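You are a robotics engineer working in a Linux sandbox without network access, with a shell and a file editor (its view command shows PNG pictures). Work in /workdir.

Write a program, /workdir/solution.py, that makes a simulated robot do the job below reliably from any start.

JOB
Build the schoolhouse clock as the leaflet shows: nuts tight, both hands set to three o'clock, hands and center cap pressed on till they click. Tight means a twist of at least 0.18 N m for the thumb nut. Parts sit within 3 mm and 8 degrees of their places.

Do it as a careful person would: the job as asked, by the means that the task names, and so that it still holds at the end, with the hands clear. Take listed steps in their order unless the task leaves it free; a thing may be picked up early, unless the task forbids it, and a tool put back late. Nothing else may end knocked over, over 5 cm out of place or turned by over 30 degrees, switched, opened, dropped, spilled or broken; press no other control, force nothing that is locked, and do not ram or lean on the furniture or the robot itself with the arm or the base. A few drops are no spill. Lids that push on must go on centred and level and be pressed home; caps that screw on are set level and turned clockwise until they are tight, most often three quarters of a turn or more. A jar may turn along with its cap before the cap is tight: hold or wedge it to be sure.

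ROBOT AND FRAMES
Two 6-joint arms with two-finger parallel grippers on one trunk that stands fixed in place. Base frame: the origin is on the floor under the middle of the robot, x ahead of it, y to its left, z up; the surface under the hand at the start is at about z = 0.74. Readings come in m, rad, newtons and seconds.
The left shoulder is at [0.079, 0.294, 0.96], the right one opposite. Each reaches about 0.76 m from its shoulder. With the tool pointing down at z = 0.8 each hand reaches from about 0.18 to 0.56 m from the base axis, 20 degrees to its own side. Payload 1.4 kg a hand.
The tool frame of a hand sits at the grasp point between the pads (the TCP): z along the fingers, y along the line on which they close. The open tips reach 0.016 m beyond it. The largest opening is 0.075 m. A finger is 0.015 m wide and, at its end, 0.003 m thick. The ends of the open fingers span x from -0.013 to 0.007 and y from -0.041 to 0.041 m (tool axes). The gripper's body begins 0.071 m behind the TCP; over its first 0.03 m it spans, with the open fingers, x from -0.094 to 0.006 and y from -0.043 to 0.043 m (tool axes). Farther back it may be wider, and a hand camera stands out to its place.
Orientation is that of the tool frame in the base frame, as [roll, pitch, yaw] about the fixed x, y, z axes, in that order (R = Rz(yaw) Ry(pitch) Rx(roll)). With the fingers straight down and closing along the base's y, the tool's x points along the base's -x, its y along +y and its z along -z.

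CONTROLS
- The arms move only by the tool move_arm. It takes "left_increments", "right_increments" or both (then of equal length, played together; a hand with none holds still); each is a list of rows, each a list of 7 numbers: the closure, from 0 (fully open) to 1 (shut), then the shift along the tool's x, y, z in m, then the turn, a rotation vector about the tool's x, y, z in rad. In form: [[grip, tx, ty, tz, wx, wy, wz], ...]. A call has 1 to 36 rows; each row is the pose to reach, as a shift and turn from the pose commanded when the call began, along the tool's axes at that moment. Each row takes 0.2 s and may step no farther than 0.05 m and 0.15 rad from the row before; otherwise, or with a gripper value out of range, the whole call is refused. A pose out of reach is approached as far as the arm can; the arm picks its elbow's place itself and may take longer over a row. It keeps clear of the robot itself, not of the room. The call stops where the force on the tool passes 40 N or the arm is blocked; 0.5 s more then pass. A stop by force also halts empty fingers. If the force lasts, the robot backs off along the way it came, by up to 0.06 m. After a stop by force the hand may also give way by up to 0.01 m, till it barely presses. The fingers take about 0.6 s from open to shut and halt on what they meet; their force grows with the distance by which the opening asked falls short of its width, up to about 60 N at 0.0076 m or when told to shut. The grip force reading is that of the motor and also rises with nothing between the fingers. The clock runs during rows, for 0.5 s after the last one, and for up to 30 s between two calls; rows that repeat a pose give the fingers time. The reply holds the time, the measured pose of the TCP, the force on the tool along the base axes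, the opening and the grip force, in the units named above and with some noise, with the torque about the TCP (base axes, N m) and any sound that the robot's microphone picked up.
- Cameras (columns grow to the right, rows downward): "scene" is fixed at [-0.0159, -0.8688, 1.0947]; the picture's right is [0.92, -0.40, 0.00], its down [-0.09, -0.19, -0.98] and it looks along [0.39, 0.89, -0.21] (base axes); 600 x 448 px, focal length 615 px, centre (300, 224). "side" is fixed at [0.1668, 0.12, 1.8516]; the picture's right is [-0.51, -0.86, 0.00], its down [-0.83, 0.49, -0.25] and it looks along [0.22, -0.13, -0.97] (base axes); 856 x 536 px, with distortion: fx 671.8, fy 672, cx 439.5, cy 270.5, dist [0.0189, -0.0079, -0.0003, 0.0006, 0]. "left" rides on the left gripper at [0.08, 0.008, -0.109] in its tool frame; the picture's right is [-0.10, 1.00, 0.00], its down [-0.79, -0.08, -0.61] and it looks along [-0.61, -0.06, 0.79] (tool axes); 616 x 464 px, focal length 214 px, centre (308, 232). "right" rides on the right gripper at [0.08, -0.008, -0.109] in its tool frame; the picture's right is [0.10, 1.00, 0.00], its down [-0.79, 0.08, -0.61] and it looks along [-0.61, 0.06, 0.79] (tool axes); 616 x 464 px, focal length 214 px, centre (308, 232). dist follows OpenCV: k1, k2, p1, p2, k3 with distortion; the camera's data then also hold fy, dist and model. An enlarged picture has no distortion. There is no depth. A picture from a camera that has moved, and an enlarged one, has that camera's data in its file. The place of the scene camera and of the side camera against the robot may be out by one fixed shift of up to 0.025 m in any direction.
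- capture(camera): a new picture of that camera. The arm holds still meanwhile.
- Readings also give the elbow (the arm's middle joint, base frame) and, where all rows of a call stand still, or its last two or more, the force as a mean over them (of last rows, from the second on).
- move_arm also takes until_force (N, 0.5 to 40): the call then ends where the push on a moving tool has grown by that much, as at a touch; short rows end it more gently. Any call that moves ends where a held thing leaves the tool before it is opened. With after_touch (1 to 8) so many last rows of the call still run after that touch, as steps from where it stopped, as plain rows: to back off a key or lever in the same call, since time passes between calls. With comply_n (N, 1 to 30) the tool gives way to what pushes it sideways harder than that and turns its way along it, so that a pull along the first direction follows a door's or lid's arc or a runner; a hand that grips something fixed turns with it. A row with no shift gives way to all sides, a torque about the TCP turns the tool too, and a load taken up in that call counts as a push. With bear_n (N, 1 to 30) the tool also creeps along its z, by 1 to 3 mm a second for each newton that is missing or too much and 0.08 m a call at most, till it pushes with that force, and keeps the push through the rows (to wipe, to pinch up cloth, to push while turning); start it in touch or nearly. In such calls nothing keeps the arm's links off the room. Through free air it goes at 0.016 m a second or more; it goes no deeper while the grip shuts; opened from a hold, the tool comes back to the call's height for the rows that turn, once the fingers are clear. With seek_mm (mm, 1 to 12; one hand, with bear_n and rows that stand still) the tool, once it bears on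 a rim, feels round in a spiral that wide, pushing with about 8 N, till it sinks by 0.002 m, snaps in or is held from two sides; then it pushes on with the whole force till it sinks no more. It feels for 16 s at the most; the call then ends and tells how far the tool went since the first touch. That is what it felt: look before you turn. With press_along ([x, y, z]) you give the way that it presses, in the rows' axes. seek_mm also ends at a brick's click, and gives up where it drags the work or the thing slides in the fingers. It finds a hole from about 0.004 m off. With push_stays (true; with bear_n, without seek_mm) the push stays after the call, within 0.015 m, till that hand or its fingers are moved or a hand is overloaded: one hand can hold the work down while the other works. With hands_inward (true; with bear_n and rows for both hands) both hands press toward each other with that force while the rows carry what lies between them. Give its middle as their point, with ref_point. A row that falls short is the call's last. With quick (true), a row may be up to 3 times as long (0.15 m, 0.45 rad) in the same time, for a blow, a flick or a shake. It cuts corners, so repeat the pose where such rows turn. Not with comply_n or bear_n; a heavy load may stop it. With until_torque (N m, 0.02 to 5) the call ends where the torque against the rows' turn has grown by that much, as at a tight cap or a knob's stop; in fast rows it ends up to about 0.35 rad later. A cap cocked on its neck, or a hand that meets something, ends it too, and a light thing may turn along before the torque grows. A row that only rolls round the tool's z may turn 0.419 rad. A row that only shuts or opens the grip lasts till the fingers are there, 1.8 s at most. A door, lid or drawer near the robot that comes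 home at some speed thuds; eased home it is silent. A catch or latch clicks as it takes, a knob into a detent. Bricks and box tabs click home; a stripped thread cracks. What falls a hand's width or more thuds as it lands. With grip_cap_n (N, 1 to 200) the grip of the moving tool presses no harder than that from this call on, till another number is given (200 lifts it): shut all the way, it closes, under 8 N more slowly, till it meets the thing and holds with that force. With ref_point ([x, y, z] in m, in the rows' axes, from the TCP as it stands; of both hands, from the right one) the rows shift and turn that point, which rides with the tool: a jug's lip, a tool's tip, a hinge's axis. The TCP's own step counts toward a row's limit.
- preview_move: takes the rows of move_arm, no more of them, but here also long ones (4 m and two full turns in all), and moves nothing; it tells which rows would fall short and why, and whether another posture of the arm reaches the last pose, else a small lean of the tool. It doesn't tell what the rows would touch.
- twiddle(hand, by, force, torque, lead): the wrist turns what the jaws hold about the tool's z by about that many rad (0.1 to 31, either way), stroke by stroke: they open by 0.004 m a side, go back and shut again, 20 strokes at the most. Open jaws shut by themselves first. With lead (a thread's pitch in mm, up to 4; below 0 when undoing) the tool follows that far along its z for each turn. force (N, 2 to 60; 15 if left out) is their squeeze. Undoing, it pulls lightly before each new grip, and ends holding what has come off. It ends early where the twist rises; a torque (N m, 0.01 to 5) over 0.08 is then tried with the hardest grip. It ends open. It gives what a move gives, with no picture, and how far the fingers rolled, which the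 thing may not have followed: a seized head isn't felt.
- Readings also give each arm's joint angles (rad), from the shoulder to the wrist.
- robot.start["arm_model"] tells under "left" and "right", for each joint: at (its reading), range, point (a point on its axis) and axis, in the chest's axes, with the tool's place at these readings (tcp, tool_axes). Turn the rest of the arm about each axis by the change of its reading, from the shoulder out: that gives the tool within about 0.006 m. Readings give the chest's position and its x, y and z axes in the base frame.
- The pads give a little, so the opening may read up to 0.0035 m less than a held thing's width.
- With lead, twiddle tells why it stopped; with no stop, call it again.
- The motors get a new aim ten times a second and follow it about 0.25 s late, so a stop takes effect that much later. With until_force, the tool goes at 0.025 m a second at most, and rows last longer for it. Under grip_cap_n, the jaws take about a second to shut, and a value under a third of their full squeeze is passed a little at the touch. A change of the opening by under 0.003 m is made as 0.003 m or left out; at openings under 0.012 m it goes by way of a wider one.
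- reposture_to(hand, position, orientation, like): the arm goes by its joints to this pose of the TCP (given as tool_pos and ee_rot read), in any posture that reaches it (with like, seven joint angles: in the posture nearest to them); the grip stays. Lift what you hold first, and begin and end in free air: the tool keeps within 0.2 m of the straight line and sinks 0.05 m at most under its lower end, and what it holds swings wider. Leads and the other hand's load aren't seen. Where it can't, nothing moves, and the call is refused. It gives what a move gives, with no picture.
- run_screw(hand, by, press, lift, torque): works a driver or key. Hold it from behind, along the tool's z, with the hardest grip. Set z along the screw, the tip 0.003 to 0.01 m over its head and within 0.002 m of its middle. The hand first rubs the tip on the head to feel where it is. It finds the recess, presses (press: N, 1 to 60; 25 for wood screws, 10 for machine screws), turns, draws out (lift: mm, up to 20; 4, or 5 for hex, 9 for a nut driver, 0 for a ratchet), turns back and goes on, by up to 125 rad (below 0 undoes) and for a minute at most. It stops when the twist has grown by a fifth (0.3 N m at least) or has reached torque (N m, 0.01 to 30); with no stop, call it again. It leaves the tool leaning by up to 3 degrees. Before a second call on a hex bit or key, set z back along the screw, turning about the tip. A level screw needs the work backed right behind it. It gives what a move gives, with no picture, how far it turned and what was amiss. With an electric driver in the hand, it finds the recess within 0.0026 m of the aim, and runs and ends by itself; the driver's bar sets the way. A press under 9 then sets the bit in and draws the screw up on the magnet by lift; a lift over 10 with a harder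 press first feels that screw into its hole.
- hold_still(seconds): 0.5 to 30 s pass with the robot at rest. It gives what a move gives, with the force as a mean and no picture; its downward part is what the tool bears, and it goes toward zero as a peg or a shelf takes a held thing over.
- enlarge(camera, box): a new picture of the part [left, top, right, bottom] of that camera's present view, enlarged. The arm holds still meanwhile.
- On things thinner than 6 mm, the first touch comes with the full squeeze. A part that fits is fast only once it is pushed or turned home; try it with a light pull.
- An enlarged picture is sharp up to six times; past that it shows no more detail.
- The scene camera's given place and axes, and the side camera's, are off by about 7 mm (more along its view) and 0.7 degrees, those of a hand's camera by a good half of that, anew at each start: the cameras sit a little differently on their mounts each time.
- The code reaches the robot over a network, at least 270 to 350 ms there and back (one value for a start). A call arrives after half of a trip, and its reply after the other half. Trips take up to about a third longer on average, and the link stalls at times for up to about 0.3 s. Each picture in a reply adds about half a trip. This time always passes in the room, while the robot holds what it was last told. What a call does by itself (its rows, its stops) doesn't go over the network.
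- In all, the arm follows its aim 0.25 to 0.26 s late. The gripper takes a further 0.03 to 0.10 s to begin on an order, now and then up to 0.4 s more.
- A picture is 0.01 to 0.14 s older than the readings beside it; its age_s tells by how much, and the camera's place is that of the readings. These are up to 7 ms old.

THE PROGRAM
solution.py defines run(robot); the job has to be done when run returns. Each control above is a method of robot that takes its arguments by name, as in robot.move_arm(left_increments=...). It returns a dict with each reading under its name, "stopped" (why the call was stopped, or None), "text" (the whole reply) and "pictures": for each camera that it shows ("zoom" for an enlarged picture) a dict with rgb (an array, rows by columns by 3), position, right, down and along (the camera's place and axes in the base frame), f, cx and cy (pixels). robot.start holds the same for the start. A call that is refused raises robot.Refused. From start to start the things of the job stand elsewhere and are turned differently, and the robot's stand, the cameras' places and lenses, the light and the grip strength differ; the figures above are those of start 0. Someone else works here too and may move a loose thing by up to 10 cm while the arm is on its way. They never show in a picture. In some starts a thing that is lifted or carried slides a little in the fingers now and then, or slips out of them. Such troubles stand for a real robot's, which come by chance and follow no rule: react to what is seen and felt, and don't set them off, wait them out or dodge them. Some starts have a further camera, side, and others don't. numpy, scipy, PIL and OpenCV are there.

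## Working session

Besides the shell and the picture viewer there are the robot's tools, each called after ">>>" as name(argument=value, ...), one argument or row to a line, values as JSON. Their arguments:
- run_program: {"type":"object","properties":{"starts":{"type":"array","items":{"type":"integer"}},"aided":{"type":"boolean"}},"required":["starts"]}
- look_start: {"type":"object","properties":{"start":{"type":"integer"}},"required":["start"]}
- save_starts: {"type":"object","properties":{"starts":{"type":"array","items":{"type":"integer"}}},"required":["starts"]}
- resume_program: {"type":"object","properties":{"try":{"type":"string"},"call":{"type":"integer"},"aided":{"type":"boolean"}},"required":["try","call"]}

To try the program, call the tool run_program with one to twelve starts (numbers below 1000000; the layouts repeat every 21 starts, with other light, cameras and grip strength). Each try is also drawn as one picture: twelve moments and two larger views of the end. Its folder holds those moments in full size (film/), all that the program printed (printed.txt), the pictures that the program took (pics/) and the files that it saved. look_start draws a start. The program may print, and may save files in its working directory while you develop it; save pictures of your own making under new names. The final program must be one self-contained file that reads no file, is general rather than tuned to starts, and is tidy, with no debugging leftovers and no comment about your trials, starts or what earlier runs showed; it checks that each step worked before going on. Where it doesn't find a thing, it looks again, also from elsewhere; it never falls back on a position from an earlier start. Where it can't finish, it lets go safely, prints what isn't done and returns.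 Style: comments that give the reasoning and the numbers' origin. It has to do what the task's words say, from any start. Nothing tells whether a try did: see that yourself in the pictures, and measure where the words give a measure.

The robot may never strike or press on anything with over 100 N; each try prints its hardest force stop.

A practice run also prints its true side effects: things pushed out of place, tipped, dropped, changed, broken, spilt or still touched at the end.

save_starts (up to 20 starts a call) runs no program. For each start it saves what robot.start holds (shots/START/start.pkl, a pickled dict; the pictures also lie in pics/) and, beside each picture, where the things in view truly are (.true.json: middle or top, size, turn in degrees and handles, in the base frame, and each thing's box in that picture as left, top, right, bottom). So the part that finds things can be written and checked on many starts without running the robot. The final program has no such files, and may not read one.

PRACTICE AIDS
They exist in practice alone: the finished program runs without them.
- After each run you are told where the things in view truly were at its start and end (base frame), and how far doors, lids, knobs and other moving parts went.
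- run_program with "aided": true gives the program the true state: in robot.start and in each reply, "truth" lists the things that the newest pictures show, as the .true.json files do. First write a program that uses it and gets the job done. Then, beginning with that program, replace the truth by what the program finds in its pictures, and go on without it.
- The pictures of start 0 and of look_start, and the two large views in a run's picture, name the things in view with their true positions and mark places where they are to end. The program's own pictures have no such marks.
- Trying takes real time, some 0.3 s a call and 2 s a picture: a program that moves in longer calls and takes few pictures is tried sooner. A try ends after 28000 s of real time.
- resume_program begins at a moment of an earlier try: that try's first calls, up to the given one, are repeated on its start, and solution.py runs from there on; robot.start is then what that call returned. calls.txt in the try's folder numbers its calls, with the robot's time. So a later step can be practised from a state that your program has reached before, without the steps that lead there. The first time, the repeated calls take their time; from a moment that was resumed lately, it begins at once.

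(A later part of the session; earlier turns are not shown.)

```bash
cd /workdir && cat src/h_plan.py
```

```text
# ---------------------------------------------------------------- planning
# Efforts are arrays over arm, yaw of the grasp on the part, and tilt.  0 is
# comfortable, 1 is at the edge of what works, and infinity is impossible.

YAWS = np.arange(24) * np.pi / 12
TILTS = np.array([0, 0.2, 0.4, 0.55, 0.7, 0.8])    # beyond, the camera meets the table
TURNED = (np.arange(24)[:, None] + np.arange(24)) % 24
STAGING = 1.2          # the effort of setting a part down on the way
AWKWARD = 2.0          # and that of a grasp from which on it is better to drag the part first
# The width (mm) of what the fingers grip, and their tips' height on the part:
# the back's long pin, the gears' tubes and pinion, the dial's ring, the hubs.
GRIPS = {"back": (6, 28), "minute gear": (12, 20), "double gear": (14, 7.5),
         "hour gear": (21, 9), "dial": (50, 6), "nut": (25, 3), "hour hand": (27, 2.5),
         "minute hand": (20, 2.5), "cap": (17, 2.5)}
# Each part's place on the back (mm), its turn there (None if it is round), and
# the heights at which it hovers, meets what it goes on, and ends.
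SEATS = {
    "minute gear": ((0, 0), None, 75, LONG_PIN_TOP, PLATE_TOP),
    "double gear": (SHORT_PIN, None, 68, SHORT_PIN_TOP, PLATE_TOP),
    "hour gear": ((0, 0), None, 75, 54.1, 14.7),
    "dial": ((0, 0), 0, 75, STUD_TOP, POST_TOP),
    "nut": (None, None, 50, STUD_TOP, POST_TOP + DIAL_TOP),
    "hour hand": ((0, 0), 0, 78, 45, 37.3),
    "minute hand": ((0, 0), np.pi / 2, 78, 54.1, 46.2),
    "cap": ((0, 0), None, 78, LONG_PIN_TOP, 55),
}
# What clicks on, and the opening at which the fingertips stand on its rim.
PRESSED = {"hour hand": 0.0195, "minute hand": 0.0115, "cap": 0.0}
ROUND = [name for name, seat in SEATS.items() if seat[1] is None]
# Where a fingertip rests on a part to drag it: how far before its axis, and how
# high (mm).  The minute gear would topple.
TOUCHES = {"back": (50, PLATE_TOP), "dial": (45, DIAL_TOP), "double gear": (16, 6),
           "hour gear": (19, 6), "nut": (2, 10), "hour hand": (0, 3), "minute hand": (0, 6),
           "cap": (0, 10.4)}
CLOCK_RADIUS = 0.115   # to the tip of the roof
HOLD_PUSH = 18         # N; the table holds the clock with 0.02 N m for each newton
TIGHT = 0.33           # N m as read: the task's 0.18, plus the wrist's friction and noise
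STROKE = 1.8           # a nut is turned from this roll to its opposite
NUT_OPENING = 0.042    # 8 mm clear of the nut on either side


def grasp(name, yaw, tilt):
    """The tool's pose in the part's frame.

    A leaning finger reaches lowest with its front corner, so the more it
    leans, the nearer that corner is brought to the part's axis.
    """
    R, tilt = tool_axes(yaw, tilt), np.asarray(tilt, float)[..., None]
    ahead = 0.0055 * np.minimum(tilt / 0.7, 1)
    height = GRIPS[name][1] * MM + (0.0065 - ahead) * np.sin(tilt)
    return pose(R, height * (0, 0, 1) - ahead * R[..., 0] - TIP_Z * R[..., 2])


def opening_for(name):
    return GRIPS[name][0] * MM + 0.018


def headroom(name):
    """How far the fingers must rise from their grasp to pass over the part."""
    return corners(SHAPES[name], np.eye(4))[:, 2].max() - GRIPS[name][1] * MM + 0.014


def strain(margin):
    """Effort from a margin that is 0 at the limit and 1 where it is ample."""
    return np.where(margin < 0, np.inf, np.maximum(1 - margin, 0) ** 2)


def effort(arm, T, opening, obstacles, rise):
    """Of working at tool pose(s) T, and of coming down to there from rise above."""
    both = np.stack([T, shift(z=rise) @ T])
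    total = (strain((inverse(arm.base, both)[1].min(0) - 0.012) / 0.025)
             + strain((arm.joint_room(both).min(0) - 0.08) / 0.2))
    able = np.isfinite(total)
    total[able] += strain((obstacles.clearance(arm, T[able], opening) - 0.002) / 0.012)
    return total


def chain(first, second):
    """Efforts by arm, yaw, turn and tilt of one grasp used at two places."""
    return first[:, :, None] + second[:, TURNED]


def least(efforts):
    """The indices of the smallest entry."""
    return np.unravel_index(np.argmin(efforts), efforts.shape)


def touch_poses(points, azimuth, swings, tilts, rolls, opening=0.0):
    """Leaning tool poses whose lowest fingertip corner is at one of the points."""
    swing, tilt, roll = np.meshgrid(swings, tilts, rolls)
    R = (tool_axes(azimuth + swing, tilt) @ about(2, roll)).reshape(-1, 3, 3)
    corner = np.c_[np.clip(-5 * R[:, 2, :2], -1, 1) * (0.006, 0.003 + opening / 2),
                   np.full(len(R), TIP_Z)]
    return pose(R, points[:, None] - np.einsum("nij,nj->ni", R, corner)).reshape(-1, 4, 4)


def hold_points():
    """Spots on the dial's face, off its ring, that do not tip it off the posts."""
    grid = (np.indices((19, 19)).reshape(2, -1).T - 9) * 7.0
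    posts = np.array(POSTS, np.float32)
    inside = np.array([cv2.pointPolygonTest(posts, tuple(p), True) > 9 for p in grid])
    grid = grid[inside & (norm(grid, axis=1) > 36) & (cdist(grid, posts).min(1) > 23)]
    return np.c_[grid, np.full(len(grid), POST_TOP + DIAL_TOP)] * MM


def stroke_poses(arm, tips, rolls):
    """The tool upright over a nut, with the fingertips at the point tips."""
    R = tool_axes(arm.azimuth(tips) + np.asarray(rolls) + arm.flaws[5])
    return pose(R, tips + (0, 0, TIP_Z))


class Planner(Bench):
    """Chooses where the clock is built, and by which arm and grasp a part gets there."""

    def __init__(self, robot):
        super().__init__(robot)
        self.station = None
        self.shunned = []      # (arm, tool pose) of grasps that have failed

    def bad_marks(self, arm, T):
        """Extra effort for tool pose(s) like those that have failed."""
        return sum(1.5 * (norm(T[..., :3, 3] - failed[:3, 3], axis=-1) < 0.02)
                   * (norm(T[..., :3, :3] - failed[:3, :3], axis=(-1, -2)) < 0.45)
                   for whose, failed in self.shunned if whose is arm)

    def efforts(self, name, T, obstacles, rise):
        """Of all grasps of a part at pose T."""
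        tools = T @ grasp(name, YAWS[:, None], TILTS + np.zeros((24, 1)))
        return np.array([effort(arm, tools, opening_for(name), obstacles, rise) + 0.3 * TILTS
                         + 0.05 * np.minimum(arm.joints(tools)[..., 5] ** 2, 4)
                         + self.bad_marks(arm, tools) for arm in self.arms])

    def graspable(self, name):
        """A clock hand is gripped across its stem."""
        return np.where(name.endswith("hand") & (np.abs(np.cos(YAWS)) < 0.8), np.inf, 0)[:, None]

    def pick_efforts(self, part, obstacles=None):
        """Of taking a loose part off the table."""
        # Of the part itself only the back's studs can be in the way.
        obstacles = obstacles or self.obstacles(
            [] if part is self.back else [part],
            part.pose[:3, 3] if part is self.back else None, True)
        return self.graspable(part.name) + self.efforts(part.name, part.pose, obstacles,
                                                        headroom(part.name) + 0.01)

    def seat_efforts(self, name, clock, place=(0, 0), obstacles=None):
        """Of fitting a part on the clock; what is pressed on needs an upright tool."""
        own, turn, hover, _, final = SEATS[name]
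        T = on_table(clock) @ shift(*np.r_[own or place, final + 6] * MM) @ spin(turn or 0)
        obstacles = obstacles or self.obstacles(axis=T[:3, 3], resting=True)
        total = self.efforts(name, T, obstacles, (hover - final - 6) * MM) + 2 * TILTS ** 2
        if name in PRESSED:
            total[..., 1:] = np.inf
        return total

    def free_spots(self, part, R, towards):
        """Places off the station with room for a part, the handiest first.

        Yields the pose there with rotation R, and an effort for each further turn.
        """
        taken = ~self.room.bare | (heights_of(
            [piece for other, T in self.placed() if other is not part
             for piece, _ in moved(other.shape, T)]) > 0)
        if part is not self.back:
            taken |= norm(GRID - self.station, axis=2) < CLOCK_RADIUS
        free, spots = distance_to(taken), GRID[::4, ::4].reshape(-1, 2)
        reach = cdist(spots, [arm.base[:2] for arm in self.arms]).min(1)
        able = (free[cell(spots)] > 0.015) & (reach < 0.62)
        spots, reach = spots[able], reach[able]
        outline = corners(part.shape, np.eye(4))
        outline = outline[hull(outline[:, :2])]
        outline = np.vstack([outline + t * (np.roll(outline, 1, 0) - outline)
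                             for t in np.arange(0, 1, 0.125)])[::1 + len(outline) // 8]
        turned = carried(pose(R @ about(2, YAWS)), outline)[..., :2]
        room = free[cell(spots[:, None, None] + turned)].min(2)
        score = (np.minimum(room.max(1), 0.03) - 0.5 * np.maximum(reach - 0.44, 0)
                 - 0.05 * norm(spots - towards[:2], axis=1))
        tried = [(np.inf, np.inf)]
        for k in np.argsort(-score):
            if room[k].max() > 0.008 and len(tried) <= 70 and cdist([spots[k]], tried).min() > 0.03:
                tried.append(spots[k])
                yield pose(R, np.r_[spots[k], TABLE]), 0.5 * strain((room[k] - 0.008) / 0.012)

    def plan_staging(self, part, picks, seats):
        """The best place at which to set a part down on its way to the clock.

        Gives the effort of the whole way, and the first move: arm, yaw, tilt, pose.
        """
        name, best = part.name, (np.inf, None)
        obstacles = self.obstacles([part], resting=True)
        if name in ROUND:
            seats = np.broadcast_to(seats.min(1, keepdims=True), seats.shape)
        for T, cramped in self.free_spots(part, part.pose[:3, :3], self.station):
            there = self.efforts(name, T, obstacles, headroom(name) + 0.01)
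            onward = chain(seats + self.graspable(name), there).min((0, 1, 3))
            # Else the arm that seats it shall get it with any grasp, or it shall come nearer.
            regrasp = chain(self.graspable(name) + seats.min((1, 2), keepdims=True), there)
            onward = np.minimum(onward, regrasp.min((0, 1, 3)) + STAGING + 0.8)
            onward = np.minimum(onward, 8 + 10 * norm(T[:2, 3] - self.station))
            total = chain(picks, there) + (onward + cramped)[:, None] + STAGING
            a, yaw, turn, tilt = at = least(total)
            if total[at] < best[0]:
                best = (total[at], (self.arms[a], YAWS[yaw], TILTS[tilt], T @ spin(YAWS[turn])))
        return best

    def plan_drag(self, part):
        """How a fingertip draws a part to where it can be gripped.

        With the camera rolled to the side, the hand can lie nearly flat and
        reaches 8 cm farther than it grips.  Gives the arm, the opening, the
        tool's pose and the way, or None.
        """
        name, options, best = part.name, [], (np.inf, None)
        if name not in TOUCHES:
            return None
        obstacles = self.obstacles([part], resting=True)
        before, height = np.array(TOUCHES[name]) * MM
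        for arm in self.arms:
            azimuth = arm.azimuth(part.pose[:3, 3])
            point = part.pose[:3, 3] + about(2, azimuth) @ (-before, 0, height)
            for opening, tilts in ((0, (0.3, 0.5, 0.7, 0.8, 0.9)), (FULL_OPENING, (1, 1.1, 1.2))):
                T = touch_poses(point[None], azimuth, (-0.25, 0, 0.25), tilts,
                                (-1.85, -1.6, -1.2, 1.2, 1.6, 1.85), opening)
                total = effort(arm, T, opening, obstacles, 0.025) + 1 + T[:, 2, 2]
                total += self.bad_marks(arm, T)
                options += [(total[k], arm, opening, T[k]) for k in np.argsort(total)[:6]]
        ways = about(2, YAWS) @ (1, 0, 0) * np.array([0.045, 0.06, 0.08, 0.1, 0.13])[:, None, None]
        outline, steps = corners(part.shape, part.pose)[::4], np.linspace(0, 1, 9)[1:, None]
        start = obstacles.distance(self.arms[0], outline).min()
        for way in ways.reshape(-1, 3):
            # The wrist gives way and the finger skids, so the part comes less far.
            T = shift(*way * (0.85 - 0.008 / norm(way))) @ part.pose
            room = obstacles.distance(self.arms[0], outline + (steps * way)[:, None]).min()
            if room < min(0.008, start - 0.001) or not self.room.bare[cell(outline + way)].all():
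                continue
            drag, path = (np.inf,), pose(p=steps[1::2] * way)
            for own, arm, opening, tool in options:
                # A finger that leans can pull, but would skid if it pushed.
                pulls = way[:2] @ tool[:2, 2] < -0.6 * norm(way) * norm(tool[:2, 2])
                if pulls and own < drag[0]:
                    total = own + effort(arm, path @ tool, opening, obstacles, 0.025).max()
                    if total < drag[0]:
                        drag = (total, arm, opening, tool, way)
            if drag[0] < best[0]:
                picks = (self.efforts(name, T, obstacles, headroom(name) + 0.01)
                         + self.graspable(name))
                total = drag[0] + 3 * norm(way) + min(picks.min(), 6 + 10 * (way @ drag[3][:3, 2]))
                best = min(best, (total, drag[1:]), key=lambda option: option[0])
        log("DRAG?", name, best[0], min(o[0] for o in options))  #dev
        return best[1]

    def plan_parking(self, arm):
        """Where the arm can set down what it holds; if nowhere else, where it took it."""
        part, obstacles, best = arm.load, self.obstacles(), (np.inf, arm.load.origin)
        for T, cramped in self.free_spots(part, np.eye(3), arm.tool[:3, 3]):
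            T = T @ spin(YAWS)
            total = cramped + effort(arm, T @ arm.grasp, opening_for(part.name), obstacles,
                                     headroom(part.name) + 0.01)
            if total.min() < best[0] - 0.2:
                best = (total.min(), T[np.argmin(total)])
        return best[1]

    def plan_station(self):
        """Where one arm reaches the clock upright, the other leaning, and little is in the way."""
        spots = GRID[::3, ::3].reshape(-1, 2)
        near, far = np.sort(cdist(spots, [arm.base[:2] for arm in self.arms]), 1).T
        fixed = self.room.heights > 0
        if self.dial.pose is not None:
            fixed = fixed | (heights_of([corners(self.dial.shape, self.dial.pose)]) > 0)
        total = (3 * strain((0.462 - near) / 0.05) + strain((near - 0.3) / 0.05)
                 + 2 * strain((0.62 - far) / 0.14)
                 + strain((spots @ self.room.axes[:, 0] - self.room.edge - 0.07) / 0.04)
                 + strain((self.room.off_walls(spots) - 0.16) / 0.05)
                 + strain((distance_to(fixed)[cell(spots)] - CLOCK_RADIUS - 0.003) / 0.02))
        for part in self.parts[2:]:
            total += 0.25 * self.in_the_way(part, spots)
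        log("station", spots[np.argmin(total)], total.min(), near[np.argmin(total)], far[np.argmin(total)])  #dev
        if not np.isfinite(total.min()):
            raise Trouble("there is no place within reach to build the clock")
        return spots[np.argmin(total)]

    def in_the_way(self, part, station):
        """Whether a loose part lies where the clock would stand, for one station or many."""
        if part.pose is None:
            return False
        outline = corners(part.shape, part.pose)[::4, :2]
        return cdist(np.atleast_2d(station), outline).min(1) < CLOCK_RADIUS + 0.005

    def plan_hold(self, arm, clock, nut, obstacles):
        """Effort and pose of the hand that holds the dial down, beside the one on the nut."""
        T = touch_poses(apply(clock, hold_points()), arm.azimuth(clock[:3, 3]),
                        (-0.7, -0.35, 0, 0.35, 0.7), (0.5, 0.7, 0.85), (-1.5, -0.8, 0, 0.8, 1.5))
        T = T[norm(T[:, :2, 3] - nut[:2], axis=1) > 0.09]
        # The turning hand fills a body of revolution.
        centres, radii = hand_balls(NUT_OPENING)
        ring = np.c_[norm(centres[:, :2], axis=1), TIP_Z - centres[:, 2]]
        own, own_radii = hand_balls(0)
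        balls = carried(T, own) - nut
        balls = np.stack([norm(balls[..., :2], axis=-1), balls[..., 2]], -1).reshape(-1, 2)
        gap = ((cdist(balls, ring) - radii).min(1).reshape(len(T), -1) - own_radii).min(1)
        total = 2 * strain((gap - 0.015) / 0.03)
        able = np.isfinite(total)
        total[able] += effort(arm, shift(z=0.008) @ T[able], 0, obstacles, 0.03)
        total += self.bad_marks(arm, T)
        # To push, the soft wrist aims far below the dial, and that aim must be allowed too.
        for k in np.argsort(total)[:np.isfinite(total).sum()]:
            q = arm.joints(arm.nominal(T[k]))
            q = q + arm.bend(q, HOLD_PUSH)
            if ((off_platform(apply(forward(arm.base, q), own)) > own_radii + 0.015).all()
                    and (q > LOWEST).all() and (q < HIGHEST).all()):
                self.gap = gap[k]  #dev
                return total[k], T[k]
        return np.inf, None

    def plan_nut(self, posts, turns):
        """Gives effort, the clock's pose, the post, the turning arm and the holder's pose."""
        best, present = (np.inf,), self.back.pose
        for turn in turns:
            clock = on_table(present)
            if turn:
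                clock = pose(about(2, yaw_of(present) + turn), np.r_[self.station, TABLE])
            self.back.pose = clock
            obstacles, self.back.pose = self.obstacles(resting=True), present
            for post in posts:
                tips = apply(clock, np.r_[post, POST_TOP + DIAL_TOP + 3] * MM)
                for arm in self.arms:
                    poses = stroke_poses(arm, tips + (0, 0, 0.016), np.linspace(-1.6, 1.6, 7))
                    total = (effort(arm, poses, NUT_OPENING, obstacles, 0.005).max()
                             + (STAGING + 0.1 * abs(turn) if turn else 0))
                    if total < best[0]:
                        more, hold = self.plan_hold(arm.partner, clock, tips, obstacles)
                        if total + more < best[0]:
                            best = (total + more, clock, post, arm, hold)
                            self.best_gap = self.gap  #dev
        return best
```

```bash
cd /workdir && cat src/j_job.py && cat dev/lib.py && cat dev/tools.py
```

```text
# --------------------------------------------------------------------- job

TRIES = 5


class Job(Builder):
    """The leaflet's steps in their order, each begun afresh after a mishap."""

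    def get_clear(self, arm):
        """Stop pushing, let go of what is on the clock, and lift the hand."""
        arm.ease()
        if arm.load and (arm.load.seat is not None or not arm.holds(arm.load)):
            arm.load = None
        if arm.load is None and arm.opening == 0:
            arm.set_fingers(arm.width + 0.01)
        low = TABLE + 0.11 - arm.tool[2, 3]
        if low > 0:
            arm.rise(min(low, 0.06))
        if arm.astray:
            arm.reset_aim()

    def recover(self):
        """Get back to empty hands at rest, and to knowing where everything is."""
        arms = sorted(self.arms, key=lambda arm: arm.load is None)
        for arm in arms:
            self.get_clear(arm)
        for arm in arms:
            self.rest(arm)
        if self.room is None:
            return
        for arm in arms:
            self.watch(arm, False)
        self.search()
        for arm in arms:
            if arm.load:
                self.put(arm, self.plan_parking(arm))

    def attempt(self, step, *arguments):
        """Do a step; after a mishap, recover and do it again, with another grasp if need be."""
        self.shunned = []
        for tries in range(1, TRIES + 1):
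            try:
                if tries > 1:
                    self.recover()
                return step(*arguments)
            except MISHAPS:
                blame()  #dev
                if tries == TRIES:
                    raise

    def fit(self, part):
        """One step of the leaflet; the clock is first brought to its station."""
        if part.done:
            return
        if self.station is None or norm(self.back.pose[:2, 3] - self.station) > 0.025:
            if all(other.seat is None for other in self.parts):
                self.set_up()
            elif self.dial.done:
                self.slide_clock(pose(on_table(self.back.pose)[:3, :3], np.r_[self.station, TABLE]))
        if part.name == "nut":
            self.fit_nut()
        else:
            self.fit_part(part)

    def finish(self):
        """Pressing the cap on may have turned the hands, so they are read once more."""
        hour, minute = self.parts[-3:-1]
        if not minute.done:
            self.fit_part(minute)
        arm, _ = self.visit(self.parts[-1])
        minute.done = False
        self.inspect(arm, minute)
        hour.done = abs(yaw_of(self.see_fitted(arm, hour))) < 8 * DEG
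        for arm in self.arms:
            self.rest(arm)

    def build(self):
        self.attempt(self.survey)
        checkpoint(self, -1)  #dev
        self.assemble()  #dev

    def assemble(self):  #dev
        for part in self.parts[2:5] + [self.dial] + self.parts[5:]:
            while not part.done:           # the nuts go on in whichever order is handiest
                checkpoint(self, sum(p.done for p in self.parts))  #dev
                self.attempt(self.fit, part)
        checkpoint(self, 10)  #dev
        self.attempt(self.finish)

    def give_up(self):
        """Set down what is held and get clear, as far as that still works."""
        for arm in self.arms:
            with suppress(*MISHAPS):
                self.get_clear(arm)
        for arm in sorted(self.arms, key=lambda arm: arm.load is not None):
            with suppress(*MISHAPS):
                if arm.load:
                    self.put(arm, self.plan_parking(arm))
                self.rest(arm)


def run(robot):
    robot = Counted(robot)  #dev
    job = Job(robot)
    try:
        job.build()
    except MISHAPS as trouble:
        print("Given up:", trouble)
        job.give_up()
    undone = [part.name for part in job.parts[1:] if not part.done]
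    print("Not done: " + ", ".join(undone) if undone else "The clock is built.")
import sys,json,glob
exec(open('/workdir/tmp/lib.py').read().replace("_LOG=open('log.txt','a') if os.path.basename(os.getcwd())!='workdir' else None","_LOG=None"))
def alltruth(s):
    th={}
    for f in glob.glob(f'/workdir/shots/{s%21}/pics/*.true.json'):
        for x in json.load(open(f))['things']: th[(x['name'],tuple(x['centre']))]=x
    return {'truth':list(th.values())}
def cmds(run):
    out=[]
    with open('/workdir/runs/%s/cmd.pk'%run,'rb') as f:
        while True:
            try: out.append(pickle.load(f))
            except EOFError: return out
import pickle, time, os
np.set_printoptions(precision=2,suppress=True,linewidth=190)
_LOG=open('log.txt','a') if os.path.basename(os.getcwd())!='workdir' else None
NOW=[0.0]
def log(*a):
    s='%6.1f '%NOW[0]+' '.join(('%.3g'%x if isinstance(x,(float,np.floating)) else str(x)) for x in a)
    if _LOG: _LOG.write(s+'\n'); _LOG.flush()
    else: print(s)
_PLAY=open('play.txt','a') if _LOG else None
_CMD={}
def record(kind,arm,options,rows):
    r=arm.reply; NOW[0]=r['time_s']; n=len(rows)
    st=arm.robot.start
    C=_CMD.get(arm.side,pose(Rotation.from_euler('xyz',st[arm.side+'_ee_rot']).as_matrix(),st[arm.side+'_tool_pos']))
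    cs=np.array([C@untwist(x) for x in rows]); _CMD[arm.side]=cs[-1]
    import sys as _s
    who=[]; f=_s._getframe(2)
    while f and len(who)<4: who.append(f.f_code.co_name); f=f.f_back
    with open('cmd.pk','ab') as fh: pickle.dump((NOW[0],arm.side,who,arm.joints(cs),arm.joints(arm.reading),r[arm.side+'_joint angles'] if arm.side+'_joint angles' in r else None,r[arm.side+'_ft_force'],r[arm.side+'_wrist_torque']),fh)
    _PLAY.write('%6.1f %s %s n=%d %s | %s\n'%(r['time_s'],kind,arm.side,n,options,r['text'].replace('\n',' ; '))); _PLAY.flush()
def said(r):
    skip=('time_s','left_','right_','chest','left joints','right joints')
    return ' ; '.join(l for l in r['text'].split('\n') if l.strip() and not l.startswith(skip))
def mm(T): return np.r_[T[:3,3]*1e3,np.degrees(rotvec(T[:3,:3]))]
_N=[0]
def draw(view,*things):
    im=np.clip(view.rgb,0,255).astype(np.uint8).copy()
    for shape,T in things:
        P,n,m=outline(view,shape,T)
        for u,v in view.pixels(apply(T,P)).round().astype(int): im[v:v+2,u:u+2]=(255,0,255)
    return np.ascontiguousarray(im[...,::-1])
def snap(tag,view,*things):
    _N[0]+=1
    jpg=cv2.imencode('.jpg',np.clip(view.rgb,0,255).astype(np.uint8)[...,::-1],[cv2.IMWRITE_JPEG_QUALITY,96,cv2.IMWRITE_JPEG_SAMPLING_FACTOR,cv2.IMWRITE_JPEG_SAMPLING_FACTOR_444])[1]
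    named=[(next((k for k,v in SHAPES.items() if v is shape),shape),T) for shape,T in things]
    pickle.dump((jpg,view.f,view.centre,view.T,cv2.imencode('.png',view.hidden)[1],named),open('s%04d_%03d_%s.pk'%(NOW[0],_N[0],tag.replace(' ','')),'wb'))
def unsnap(path):
    jpg,f,c,T,h,named=pickle.load(open(path,'rb'))
    v=View(cv2.imdecode(jpg,1)[...,::-1].astype(np.float32),f,c,T); v.hidden=cv2.imdecode(h,0)
    return v,[(SHAPES[s] if isinstance(s,str) else s,T) for s,T in named]
def sheet(ims,cols=3,w=460,out='/workdir/tmp/m.png'):
    T=[]
    for label,im in ims:
        im=cv2.resize(im,(w,w*464//616),interpolation=cv2.INTER_AREA); cv2.putText(im,label,(3,14),0,.45,(0,255,255),1); T.append(im)
    T+=[T[0]*0]*(-len(T)%cols)
    cv2.imwrite(out,np.vstack([np.hstack(T[i:i+cols]) for i in range(0,len(T),cols)]))
NAMES={'back':'clock back','minute gear':'minute gear','double gear':'double gear','hour gear':'hour gear','dial':'clock dial','nut':'thumb nut','hour hand':'short hour hand','minute hand':'long minute hand','cap':'center cap'}
OFFS={'back':(0,20.5),'dial':(0,19.5),'hour hand':(12.5,0),'minute hand':(0,23.5)}
def truths(r,name):
    out=[]
    for t in r['truth']:
        if t['name']==NAMES[name]:
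            T=pose(about(2,np.radians(t.get('yaw',0))),[*t['centre'][:2],t['foot_top_z'][0]])@shift(*(-MM*np.array(OFFS.get(name,(0,0)))))
            out.append(T@spin(np.pi/2) if name=='minute hand' else T)
    return out
class Counted:
    def __init__(s,robot): s._r=robot; s.start=robot.start; s.calls=0; s.Refused=robot.Refused
    def __getattr__(s,k):
        f=getattr(s._r,k)
        def g(*a,**kw):
            s.calls+=1; return f(*a,**kw)
        return g
def checkpoint(job,k):
    ix=lambda p: None if p is None else job.parts.index(p)
    views=[(v.rgb.astype(np.uint8),v.f,v.centre,v.T,v.hidden) for v in getattr(job,'views',[])] if k==-1 else []
    pickle.dump(dict(arms=[{n:(ix(v) if n=='load' else v) for n,v in a.__dict__.items() if n not in('robot','reply','partner')} for a in job.arms],
      parts=[{n:v for n,v in p.__dict__.items() if n!='shape'} for p in job.parts],room=job.room.__dict__,station=job.station,axle=job.axle,views=views,
      pictures={c:{n:(v if n!='rgb' else np.asarray(v,np.uint8)) for n,v in job.arms[0].robot.start['pictures'][c].items()} for c in('left','right')}),open('cp%d.pkl'%k,'wb'))
    log('=====',k,'calls',getattr(job.arms[0].robot,'calls',0),'cpu',time.process_time())
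def restore(robot,path):
    S=pickle.load(open(path,'rb')); robot=Counted(robot); robot.start=dict(robot.start,pictures=S['pictures']); job=Job(robot)
    for a,d in zip(job.arms,S['arms']):
        a.__dict__.update(d); a.load=None if d['load'] is None else job.parts[d['load']]
    for p,d in zip(job.parts,S['parts']): p.__dict__.update(d)
    job.room=Room.__new__(Room); job.room.__dict__.update(S['room']); job.station=S['station']; job.axle=S['axle']
    return job

import sys as _sys, traceback as _tb
def blame():
    t=_sys.exception()
    log("TROUBLE", t)
    print("trouble:", round(NOW[0]), str(t)[:70])
    if not isinstance(t,Trouble): log('BUG',_tb.format_exc()); print('BUG')
if _LOG:
    _COV=open('cov.txt','a'); _SRC=open('solution.py').read().split('\n') if os.path.exists('solution.py') else open('/workdir/solution.py').read().split('\n')
    def _line(code,n):
        if code.co_filename.endswith('solution.py'): _COV.write(code.co_qualname.split('.<')[0]+'\t'+_SRC[n-1].strip()+'\n'); _COV.flush()
        return _sys.monitoring.DISABLE
    _sys.monitoring.use_tool_id(1,'cov'); _sys.monitoring.register_callback(1,_sys.monitoring.events.LINE,_line); _sys.monitoring.set_events(1,_sys.monitoring.events.LINE)
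```

```bash
cd /workdir && cat src/g_bench.py
```

```text
# ------------------------------------------------------------------- bench

KIT = ("back", "dial", "minute gear", "double gear", "hour gear", "nut", "nut", "nut",
       "hour hand", "minute hand", "cap")
# Arguments of outlook().  The first three show the whole table, the others are
# for a second look.  All are swung inward, since a wall may be 50 mm beside a shoulder.
OUTLOOKS = ((0.6, 0.26, 0.3, 0.24), (0.55, 0.42, 0.6, 0.22), (0.2, 0.24, 0.3, 0.26),
            (0.3, 0.36, 0.45, 0.2), (0.8, 0.34, 0.3, 0.17), (0.3, 0.22, 0, 0.17),
            (0.5, 0.5, 0.7, 0.18))
# Roll, tilt and distance of the views of the back that calibrate an arm.
POSTURES = ((0, 0.35, 0.28), (1.3, 0.25, 0.17), (-1.3, 0.25, 0.17), (0, 0, 0.12), (0.5, 0.7, 0.2))
# How far (m, rad) a pose may be from its guess: before calibration, and after.
UNSURE = (0.02, 0.02, 0.02, 0.06, 0.06, 0.15)
LYING = (0.01, 0.01, 0.002, 0.004, 0.004, 0.3)


def extent(name):
    """The radius of a part about its bore."""
    return norm(corners(SHAPES[name], np.eye(4))[:, :2], axis=1).max()


def on_table(T):
    return pose(about(2, yaw_of(T)), (T[0, 3], T[1, 3], TABLE))


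class Part:
    """One piece of the kit, and how far it has got."""

    def __init__(self, name):
        self.name, self.shape = name, SHAPES[name]
        self.pose = None       # where it lies loose; None if not known, held or fitted
        self.origin = None     # where it lay before it was picked up
        self.seat = None       # once it is on the back, its pose there
        self.fast = False      # it has clicked, or is screwed tight
        self.done = False      # and it has been seen to sit right
        self.snaps = 0         # how many clicks had been heard when it was fetched
        self.strokes = 0       # how often a nut has been turned


class Bench:
    """The arms, and all that is known of what lies on the table."""

    def __init__(self, robot):
        self.arms = [Arm(robot, "left"), Arm(robot, "right")]
        self.arms[0].partner, self.arms[1].partner = self.arms[::-1]
        self.parts = [Part(name) for name in KIT]
        self.back, self.dial = self.parts[:2]
        self.room = None

    def placed(self):
        """Each part that is not in a hand or missing, with its pose."""
        return ([(part, part.pose) for part in self.parts if part.pose is not None]
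                + [(part, self.back.pose @ part.seat) for part in self.parts
                   if part.seat is not None and self.back.pose is not None])

    # Getting about

    def obstacles(self, without=(), axis=None, resting=False):
        """All but the parts without and the pieces that stand on the vertical axis.

        resting supposes the other hand at rest, wherever it is now.
        """
        pieces = [piece for part, T in self.placed() if part not in without
                  for piece, _ in moved(part.shape, T)
                  if axis is None or norm(piece.mean(0)[:2] - axis[:2]) > 0.005]
        columns = [arm.base - (0, 0, down) for arm in self.arms for down in (0, 0.06)]
        robot = {}
        for arm in self.arms:
            other = arm.partner
            # A plan must also leave room to come down under the waiting hand.
            poses = [other.home, shift(z=-0.05) @ other.home] if resting else [other.tool]
            centres, radii = hand_balls(other.opening)
            # The robot refuses to bring its arms closer than about 25 mm.
            robot[arm] = (np.vstack([apply(T, centres) for T in poses] + columns),
                          np.r_[np.tile(radii + 0.025, len(poses)), [0.06] * len(columns)])
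        return Obstacles(self.room, pieces, robot)

    def go(self, arm, T, opening=None):
        """Travel to T by the lowest way that keeps clear of everything."""
        obstacles, start, best = self.obstacles(), arm.tool, (-np.inf, None)
        widest = max(arm.width, opening or 0)
        load = np.zeros((1, 3)) if arm.load is None else corners(arm.load.shape, arm.held)[::3]

        def raised(T, height):
            lowest = apply(T, np.vstack([load, [(0, 0, TIP_Z)]]))[:, 2].min()
            return arm.above(T, max(TABLE + height - lowest, 0))

        def routes():
            yield [T]
            # The wrist rolls on the way; where that hits something, at the end or the
            # start.  Failing that, the arm is drawn in by a quarter for its swing.
            for inward, roll, height in product(
                    (0, 0.25), (None, arm.joints(start)[5], arm.joints(T)[5]),
                    (0.04, 0.06, 0.085, 0.11, 0.15, 0.2)):
                A, B = swing = raised(start, height), raised(T, height)
                if roll is not None:
                    swing = [forward(arm.base, np.r_[arm.joints(P)[:5], roll]) for P in swing]
                swing = [raised(shift(*inward * (arm.base - P[:3, 3])[:2]) @ P, height)
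                         for P in swing]
                yield [A, *(swing if inward or roll is not None else []), B, T]

        for stops in routes():
            poses = np.array([start] + [arm.actual(aim) for aim in arm.route(stops)])
            points = carried(poses, load)
            room = np.minimum.reduce([obstacles.clearance(arm, poses, widest),
                                      obstacles.distance(arm, points).min(1),
                                      points[..., 2].min(1) - TABLE])
            # In full flight the arm sags and cuts corners by up to 15 mm.
            needed = np.minimum.reduce([
                room[end] - 0.002 + 0.4 * norm(poses[:, :3, 3] - poses[end, :3, 3], axis=1)
                for end in (0, -1)]).clip(max=0.02)
            touches = room.min() < min(room[0], room[-1], 0.004) - 0.002
            best = max(best, ((room - needed).min() - touches, stops), key=lambda option: option[0])
            if best[1] is stops: self.why = (arm, poses, room, needed, obstacles, widest, points)  #dev
            if best[0] >= 0:
                break
        log("go", arm.side, len(best[1] or ()), best[0] * 1e3, mm(T))  #dev
        if best[0] < -1 and T is not arm.home:
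            raise Trouble("there is no clear way")
        arm.travel(best[1], opening, 1 if best[0] > -0.004 else 0.4)

    def rest(self, arm):
        if norm(arm.tool[:3, 3] - arm.home[:3, 3]) > 0.04:
            self.go(arm, arm.home)

    # Finding things

    def survey(self):
        """Calibrate both arms, find the parts and map the table."""
        for arm in self.arms:
            self.rest(arm)
        calibration, views = Calibration(self.arms), []
        for arm in self.arms:
            self.calibrate(arm, calibration)
            self.rest(arm)
        for arm in self.arms:
            for T in [outlook(arm, *where) for where in OUTLOOKS[2::-1]] + [arm.home]:
                self.go(arm, T)
                views.append(self.spot(arm, self.parts, 0.75))
        for _ in range(2):
            self.search()
            self.room = Room(views, [(part.shape, T) for part, T in self.placed()],
                             self.back.pose[:3, 3])
            for part, T in self.placed():
                if not self.room.surrounds(part.name, T):
                    log("false", part.name, mm(T))  #dev
                    part.pose = None
        self.search()
        self.views = views  #dev
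        self.spread_homes()

    def spread_homes(self):
        """Let each hand wait as far from the other as the walls allow."""
        for arm in self.arms:
            for inward in np.arange(0, 0.7, 0.05):
                arm.home = outlook(arm, inward, *HOME)
                if self.room.off_walls(apply(arm.home, hand_balls(FULL_OPENING)[0])).min() > 0.05:
                    break

    def calibrate(self, arm, calibration):
        """Look at the fingers, and at the back in five postures."""
        mounted, count = False, 0
        for where in OUTLOOKS:
            self.go(arm, outlook(arm, *where))
            whole = arm.look()
            guesses = [place_in(whole, "back", T, 0.05, UNSURE) for T in blobs(whole, "back")]
            guess, share = max(guesses + [(None, 0)], key=lambda guess: guess[1])
            log("back?", share, len(guesses))  #dev
            if share > 0.6:
                break
        else:
            raise Trouble("the clock's back is nowhere to be seen")
        for roll, tilt, distance in POSTURES * 2:
            # The wrist rolls less where its camera would come near the other hand.
            poses = np.array([lookout(arm, apply(guess, (0, 0.015, 0)), k * roll, tilt, distance)
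                              for k in (1, 0.75, 0.5, 0.25, 0)])
            room = self.obstacles().clearance(arm, poses, FULL_OPENING)
            log("posture room", room * 1e3)  #dev
            self.go(arm, poses[np.argmax(np.minimum(room, 0.01))])
            mounted = mounted or find_mount(arm)
            view = arm.look(corners(self.back.shape, guess), 1.5)
            T, share = place_in(view, "back", guess, 0.05, UNSURE, (0, -0.1, 0.1))
            snap("back", view, (self.back.shape, T))  #dev
            log("posture", share, mm(T))  #dev
            if share > 0.6:
                guess = self.back.pose = on_table(calibration.add(arm, T))
                count += 1
            if count >= len(POSTURES) and mounted:
                log("flaws", arm.flaws * 1e3, calibration.misfit(np.r_[self.arms[0].flaws, self.arms[1].flaws])[20:].std())  #dev
                return
        raise Trouble(f"the {arm.side} hand's camera could not be calibrated")

    def missing(self, parts):
        """Those of the parts whose whereabouts are not known."""
        return [part for part in parts if part.pose is None and part.seat is None
                and all(arm.load is not part for arm in self.arms)]

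    def look(self, arm, points=None, margin=1.25):
        """A picture in which the arm's load and the other hand are masked."""
        view, other = arm.look(points, margin), arm.partner
        if arm.load:
            view.hide(arm.load.shape, arm.tool @ arm.held)
        # A hand that pushes is bent by some millimetres, so its fingers are taken wider.
        view.hide([piece for piece in finger_shape(other.width) + finger_shape(other.width + 0.012)
                   if apply(inv(view.T) @ other.tool, piece[0])[:, 2].min() > 0.02], other.tool)
        return view

    def spot(self, arm, parts, needed, whole=None):
        """From where the arm is, look for those of the parts that are missing.

        needed is the share of its outline that a part must show.  The real ones
        show 0.8 and more, the leaflet's drawings of them 0.7 at most.
        """
        whole = whole or self.look(arm)
        bare = bare_pixels(whole, whole.on_plane(whole.centre, TABLE))
        for name in dict.fromkeys(part.name for part in self.missing(parts)):
            missing = [part for part in self.missing(parts) if part.name == name]
            shape, steps = self.clock_shape() if name == "back" else SHAPES[name], LOOKS[name][1]
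            coarse = whole if name in LARGE + ("nut",) else whole.vivid()
            covered = name == "back" and self.dial.seat is not None
            for T in blobs(coarse, "dial" if covered else name):
                if not missing or any(
                        norm(T[:2, 3] - at[:2, 3]) < (1.7 if part.name == name else 0.6)
                        * extent(part.name) for part, at in self.placed()):
                    continue
                # The leaflet shows the same parts, but without table round them.
                uv = whole.pixels(apply(T, circle(2 * extent(name) / MM + 16, 0)))
                u, v = uv[whole.inside(uv)].astype(int).T
                if (bare is not None and bare[v, u].sum() < 0.25 * len(uv)
                        or self.room and not self.room.surrounds(name, T)):
                    continue
                T, score = match(coarse, shape, T, 0.015 + 0.3 * extent(name),
                                 np.arange(steps) * 2 * np.pi / steps)
                if score > 0.1:
                    view = self.look(arm, corners(shape, T), 1.6)
                    T, share = place_in(view, name, T, 0.01, LYING, shape=shape)
                    log("spot", name, score, share, mm(T))  #dev
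                    snap("spot" + name, view, (shape, T))  #dev
                    if share > needed - 0.1 * (name in LARGE):
                        missing.pop(0).pose = on_table(T)
        return whole

    def search(self):
        """Look from many places, less strictly the second time, till no part is missing."""
        for needed in (0.75, 0.66):
            for arm in self.arms:
                for where in OUTLOOKS:
                    if not self.missing(self.parts):
                        return
                    self.rest(arm.partner)
                    self.go(arm, outlook(arm, *where))
                    self.spot(arm, self.parts, needed)
        if self.missing(self.parts):
            raise Trouble("not found: " + ", ".join(p.name for p in self.missing(self.parts)))

    def watch(self, arm, complain=True):
        """Make sure that no loose part in view has been moved."""
        whole, gone = self.look(arm), {}
        for part, T in self.placed():
            uv = whole.pixels(corners(part.shape, T))
            if part.seat is not None or part is self.back or not whole.inside(uv, 10).all():
                continue
            u, v = uv.astype(int).T
            if (whole.hidden[v, u].mean() < 0.2 and np.ptp(uv, axis=0).min() > 10
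                    and match(whole, part.shape, T, 0.012)[1] < 0.1):
                gone[part], part.pose = T, None
        self.spot(arm, list(gone), 0.75, whole)
        shifted = [part.name for part, T in gone.items()
                   if part.pose is not None and norm(part.pose[:2, 3] - T[:2, 3]) > 0.015]
        for part in self.missing(gone):
            log("unseen", part.name)  #dev
            part.pose = gone[part]         # it may merely stand behind another
        if shifted and complain:
            raise Trouble("moved meanwhile: " + ", ".join(shifted))

    # Measuring closely

    def clock_shape(self):
        """The back, or the dial once that is on it, with the other fitted parts masking it."""
        shape = self.back.shape
        if self.dial.seat is not None:
            shape = moved(self.dial.shape, self.dial.seat) + coloured(
                [piece for piece, _ in STUDS], "unseen")
        return shape + [(corners(part.shape, part.seat), "unseen") for part in self.parts[2:]
                        if part.seat is not None]

    def see_clock(self, arm, search=0.015):
        """Measure the clock's pose; it is known to within search (m)."""
        shape, T = self.clock_shape(), flat(self.back.pose)
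        view = self.look(arm, corners(shape, T), 1.2)
        if search > 5 * MM:
            T, _ = match(view, shape, T, search, (0, -0.07, 0.07))
        T, share = fit(view, shape, T, (0.005, 0.005, 0.002, 0.002, 0.002, 0.1),
                       (30, 20, 12, 8, 4, 3, 2))
        snap("clock", view, (shape, T))  #dev
        log("clock", share, mm(T))  #dev
        if share < 0.4:
            self.back.pose = None
            raise Trouble("the clock is not where it was")
        self.back.pose = T

    def measure(self, view, part, T, search, sigma):
        """A part's pose from an enlarged picture, and the share of it that fits."""
        shape = self.clock_shape() if part is self.back else part.shape
        turns = (0, -0.15, 0.15) if LOOKS[part.name][1] > 1 else (0,)
        # Mostly the guess is right to a few pixels, and then no search can mislead.
        best = fit(view, shape, T, sigma, (8, 4, 3))
        if best[1] < 0.9:
            best = max(best, place_in(view, part.name, T, search, sigma, turns, shape),
                       key=lambda result: result[1])
        snap(part.name, view, (shape, best[0]))  #dev
        return best

    def locate(self, arm, part, search):
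        """Measure the pose of a loose part under the hand."""
        view = arm.look(corners(part.shape, part.pose), 1.3 + 2 * search / extent(part.name))
        T, share = self.measure(view, part, part.pose, search, LYING)
        log("locate", part.name, share, mm(T), "moved", (T - part.pose)[:3, 3] * 1e3)  #dev
        if share < 0.55:
            part.pose = None
            raise Trouble(f"the {part.name} is not where it was")
        part.pose = flat(T)

    def see_load(self, arm):
        """Measure how the part sits in the fingers, where it may have slid or tipped."""
        part, guess = arm.load, arm.tool @ arm.held
        if not arm.holds(part):
            raise Trouble(f"the {part.name} is not in the fingers")
        view = arm.look(corners(part.shape, guess), 1.7)
        T, share = self.measure(view, part, guess, 0.006, (0.003,) * 3 + (0.002, 0.002, 0.2))
        if share < 0.85:
            tipped, better = self.measure(view, part, T, 0.004, (0.003,) * 3 + (0.1, 0.1, 0.2))
            log("  tipped?", share, better, mm(inv(guess) @ tipped))  #dev
            if better > share + 0.1:
                T, share = tipped, better
        # A middling fit is noisy, so it has to beat the pose that was known before.
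        before = fit(view, part.shape, guess, (1e-6,) * 6, (3,))[1]
        log("load", part.name, share, before, arm.width * 1e3, "change", mm(inv(guess) @ T), "in tool", (inv(arm.tool) @ T)[:3, 3] * 1e3)  #dev
        if share > np.clip(before + 0.08, 0.55, 0.9):
            arm.held = inv(arm.tool) @ T
```

```bash
cd /workdir && cat src/f_room.py | sed -n 85,159p; grep -n "TROUBLE" runs/045_start99/log.txt runs/045_start104/log.txt; ls runs/045_start99/cp* runs/045_start104/cp*
```

```text
        self.heights = self.foreign_heights()

    def foreign_heights(self):
        """A foreign thing may be taller the wider it is: the leaflet rises by 1.6 to 1."""
        foreign = ~self.bare & (GRID @ self.axes[:, 0] > self.edge + 0.015)
        heights = foreign * np.clip(1.6 * distance_to(self.bare), 0.02, LEVELS[-1])
        # It is a tent, which keeps its height right up to its two ends.
        ridge, (i, j) = np.zeros((9, 9), np.uint8), np.round(4 * self.axes[:, 1]).astype(int)
        cv2.line(ridge, (4 - j, 4 - i), (4 + j, 4 + i), 1)
        for _ in range(10):
            heights = foreign * cv2.dilate(heights, ridge)
        return heights

    def surrounds(self, name, T):
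        """Whether there is table round this place; the leaflet's drawings have none."""
        return self.bare[cell(apply(T, circle(2 * extent(name) / MM + 40, 0)))].mean() > 0.25

    def off_walls(self, points):
        """How far points are from the nearer wall."""
        across = points[..., :2] @ self.axes[:, 1]
        return np.minimum(across - self.ends[0], self.ends[1] - across)


def hand_balls(opening):
    """Centres (tool frame) and radii of balls that enclose a hand.

    The farther from the fingertips, the less sure is a ball's place, so 3 % of
    that distance are added to its radius.
    """
    half = opening / MM / 2
    balls = [(x, side * (half + y), z, radius)
             for xs, y, z, radius in (((-3.5, 4), 1.5, 13.5, 2.5), ((-10, 2), 2.5, 2, 4.5),
                                      ((-22, -10, 1), 4, -10, 6), ((-34, -17, -1), 8, -30, 8),
                                      ((-80, -55, -30, -6), 12, -58, 13))
             for x in xs for side in (-1, 1)]
    balls += [(x, y, -85, 17) for x in (-78, -44, -9) for y in (-46, -15, 15, 46)]
    balls += [(x, y, -115, 21) for x in (25, 58, 88) for y in (-8, 8)]       # camera
    balls += [(-44, 0, -145, 50), (-44, 0, -195, 55), (-44, 0, -240, 52)]    # wrist
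    balls = np.array(balls) * MM
    return balls[:, :3], balls[:, 3] + 0.03 * norm(balls[:, :3] - (0, 0, TIP_Z), axis=1)


def carried(T, points):
    """Points of the tool frame in the base frame, for an array of tool poses."""
    return points @ np.swapaxes(T[..., :3, :3], -1, -2) + T[..., None, :3, 3]


def off_platform(points):
    """Distance from the block that the arms stand on, with the robot's own margin."""
    return np.hypot(np.maximum(points[..., 0] - 0.15, 0), np.maximum(points[..., 2] - 0.895, 0))


class Obstacles:
    """The room (None till it is mapped), these convex pieces, and the rest of the robot."""

    def __init__(self, room, pieces, robot):
        self.room, self.robot = room, robot
        heights = np.maximum(room.heights if room else 0, heights_of(pieces))
        self.maps = np.dstack([distance_to(heights > low) for low in np.r_[MM, LEVELS[:-1]]])

    def distance(self, arm, points):
        """How far points that ride on this arm are from the nearest obstacle."""
        above = np.maximum(points[..., 2:] - TABLE - LEVELS, 0)
        centres, radii = self.robot[arm]
        return np.minimum.reduce([
            np.hypot(self.maps[cell(points)], above).min(-1), off_platform(points),
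            (cdist(points.reshape(-1, 3), centres) - radii).min(1).reshape(points.shape[:-1]),
            *([self.room.off_walls(points)] if self.room else [])])

    def clearance(self, arm, T, opening):
        """Free room (m) round the hand at tool pose(s) T; only its tips may near the table."""
        centres, radii = hand_balls(opening)
        points = carried(T, centres)
        over_table = (points[..., 2] - TABLE - radii)[..., centres[:, 2] < -0.02].min(-1)
        return np.minimum((self.distance(arm, points) - radii).min(-1), over_table)
runs/045_start99/log.txt:190: 323.3 TROUBLE the double gear does not go down
runs/045_start99/log.txt:192: 333.7 TROUBLE the double gear cannot be reached on the clock
runs/045_start99/log.txt:193: 336.9 TROUBLE the double gear cannot be reached on the clock
runs/045_start99/log.txt:194: 340.2 TROUBLE the double gear cannot be reached on the clock
runs/045_start99/log.txt:195: 343.4 TROUBLE the double gear cannot be reached on the clock
runs/045_start104/log.txt:186: 281.6 TROUBLE the hour gear does not go down
runs/045_start104/log.txt:188: 292.2 TROUBLE the hour gear cannot be reached on the clock
runs/045_start104/log.txt:189: 295.4 TROUBLE the hour gear cannot be reached on the clock
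runs/045_start104/log.txt:190: 298.6 TROUBLE the hour gear cannot be reached on the clock
runs/045_start104/log.txt:191: 301.8 TROUBLE the hour gear cannot be reached on the clock
runs/045_start104/cp-1.pkl
runs/045_start104/cp0.pkl
runs/045_start104/cp1.pkl
runs/045_start104/cp2.pkl
runs/045_start99/cp-1.pkl
runs/045_start99/cp0.pkl
runs/045_start99/cp1.pkl
```

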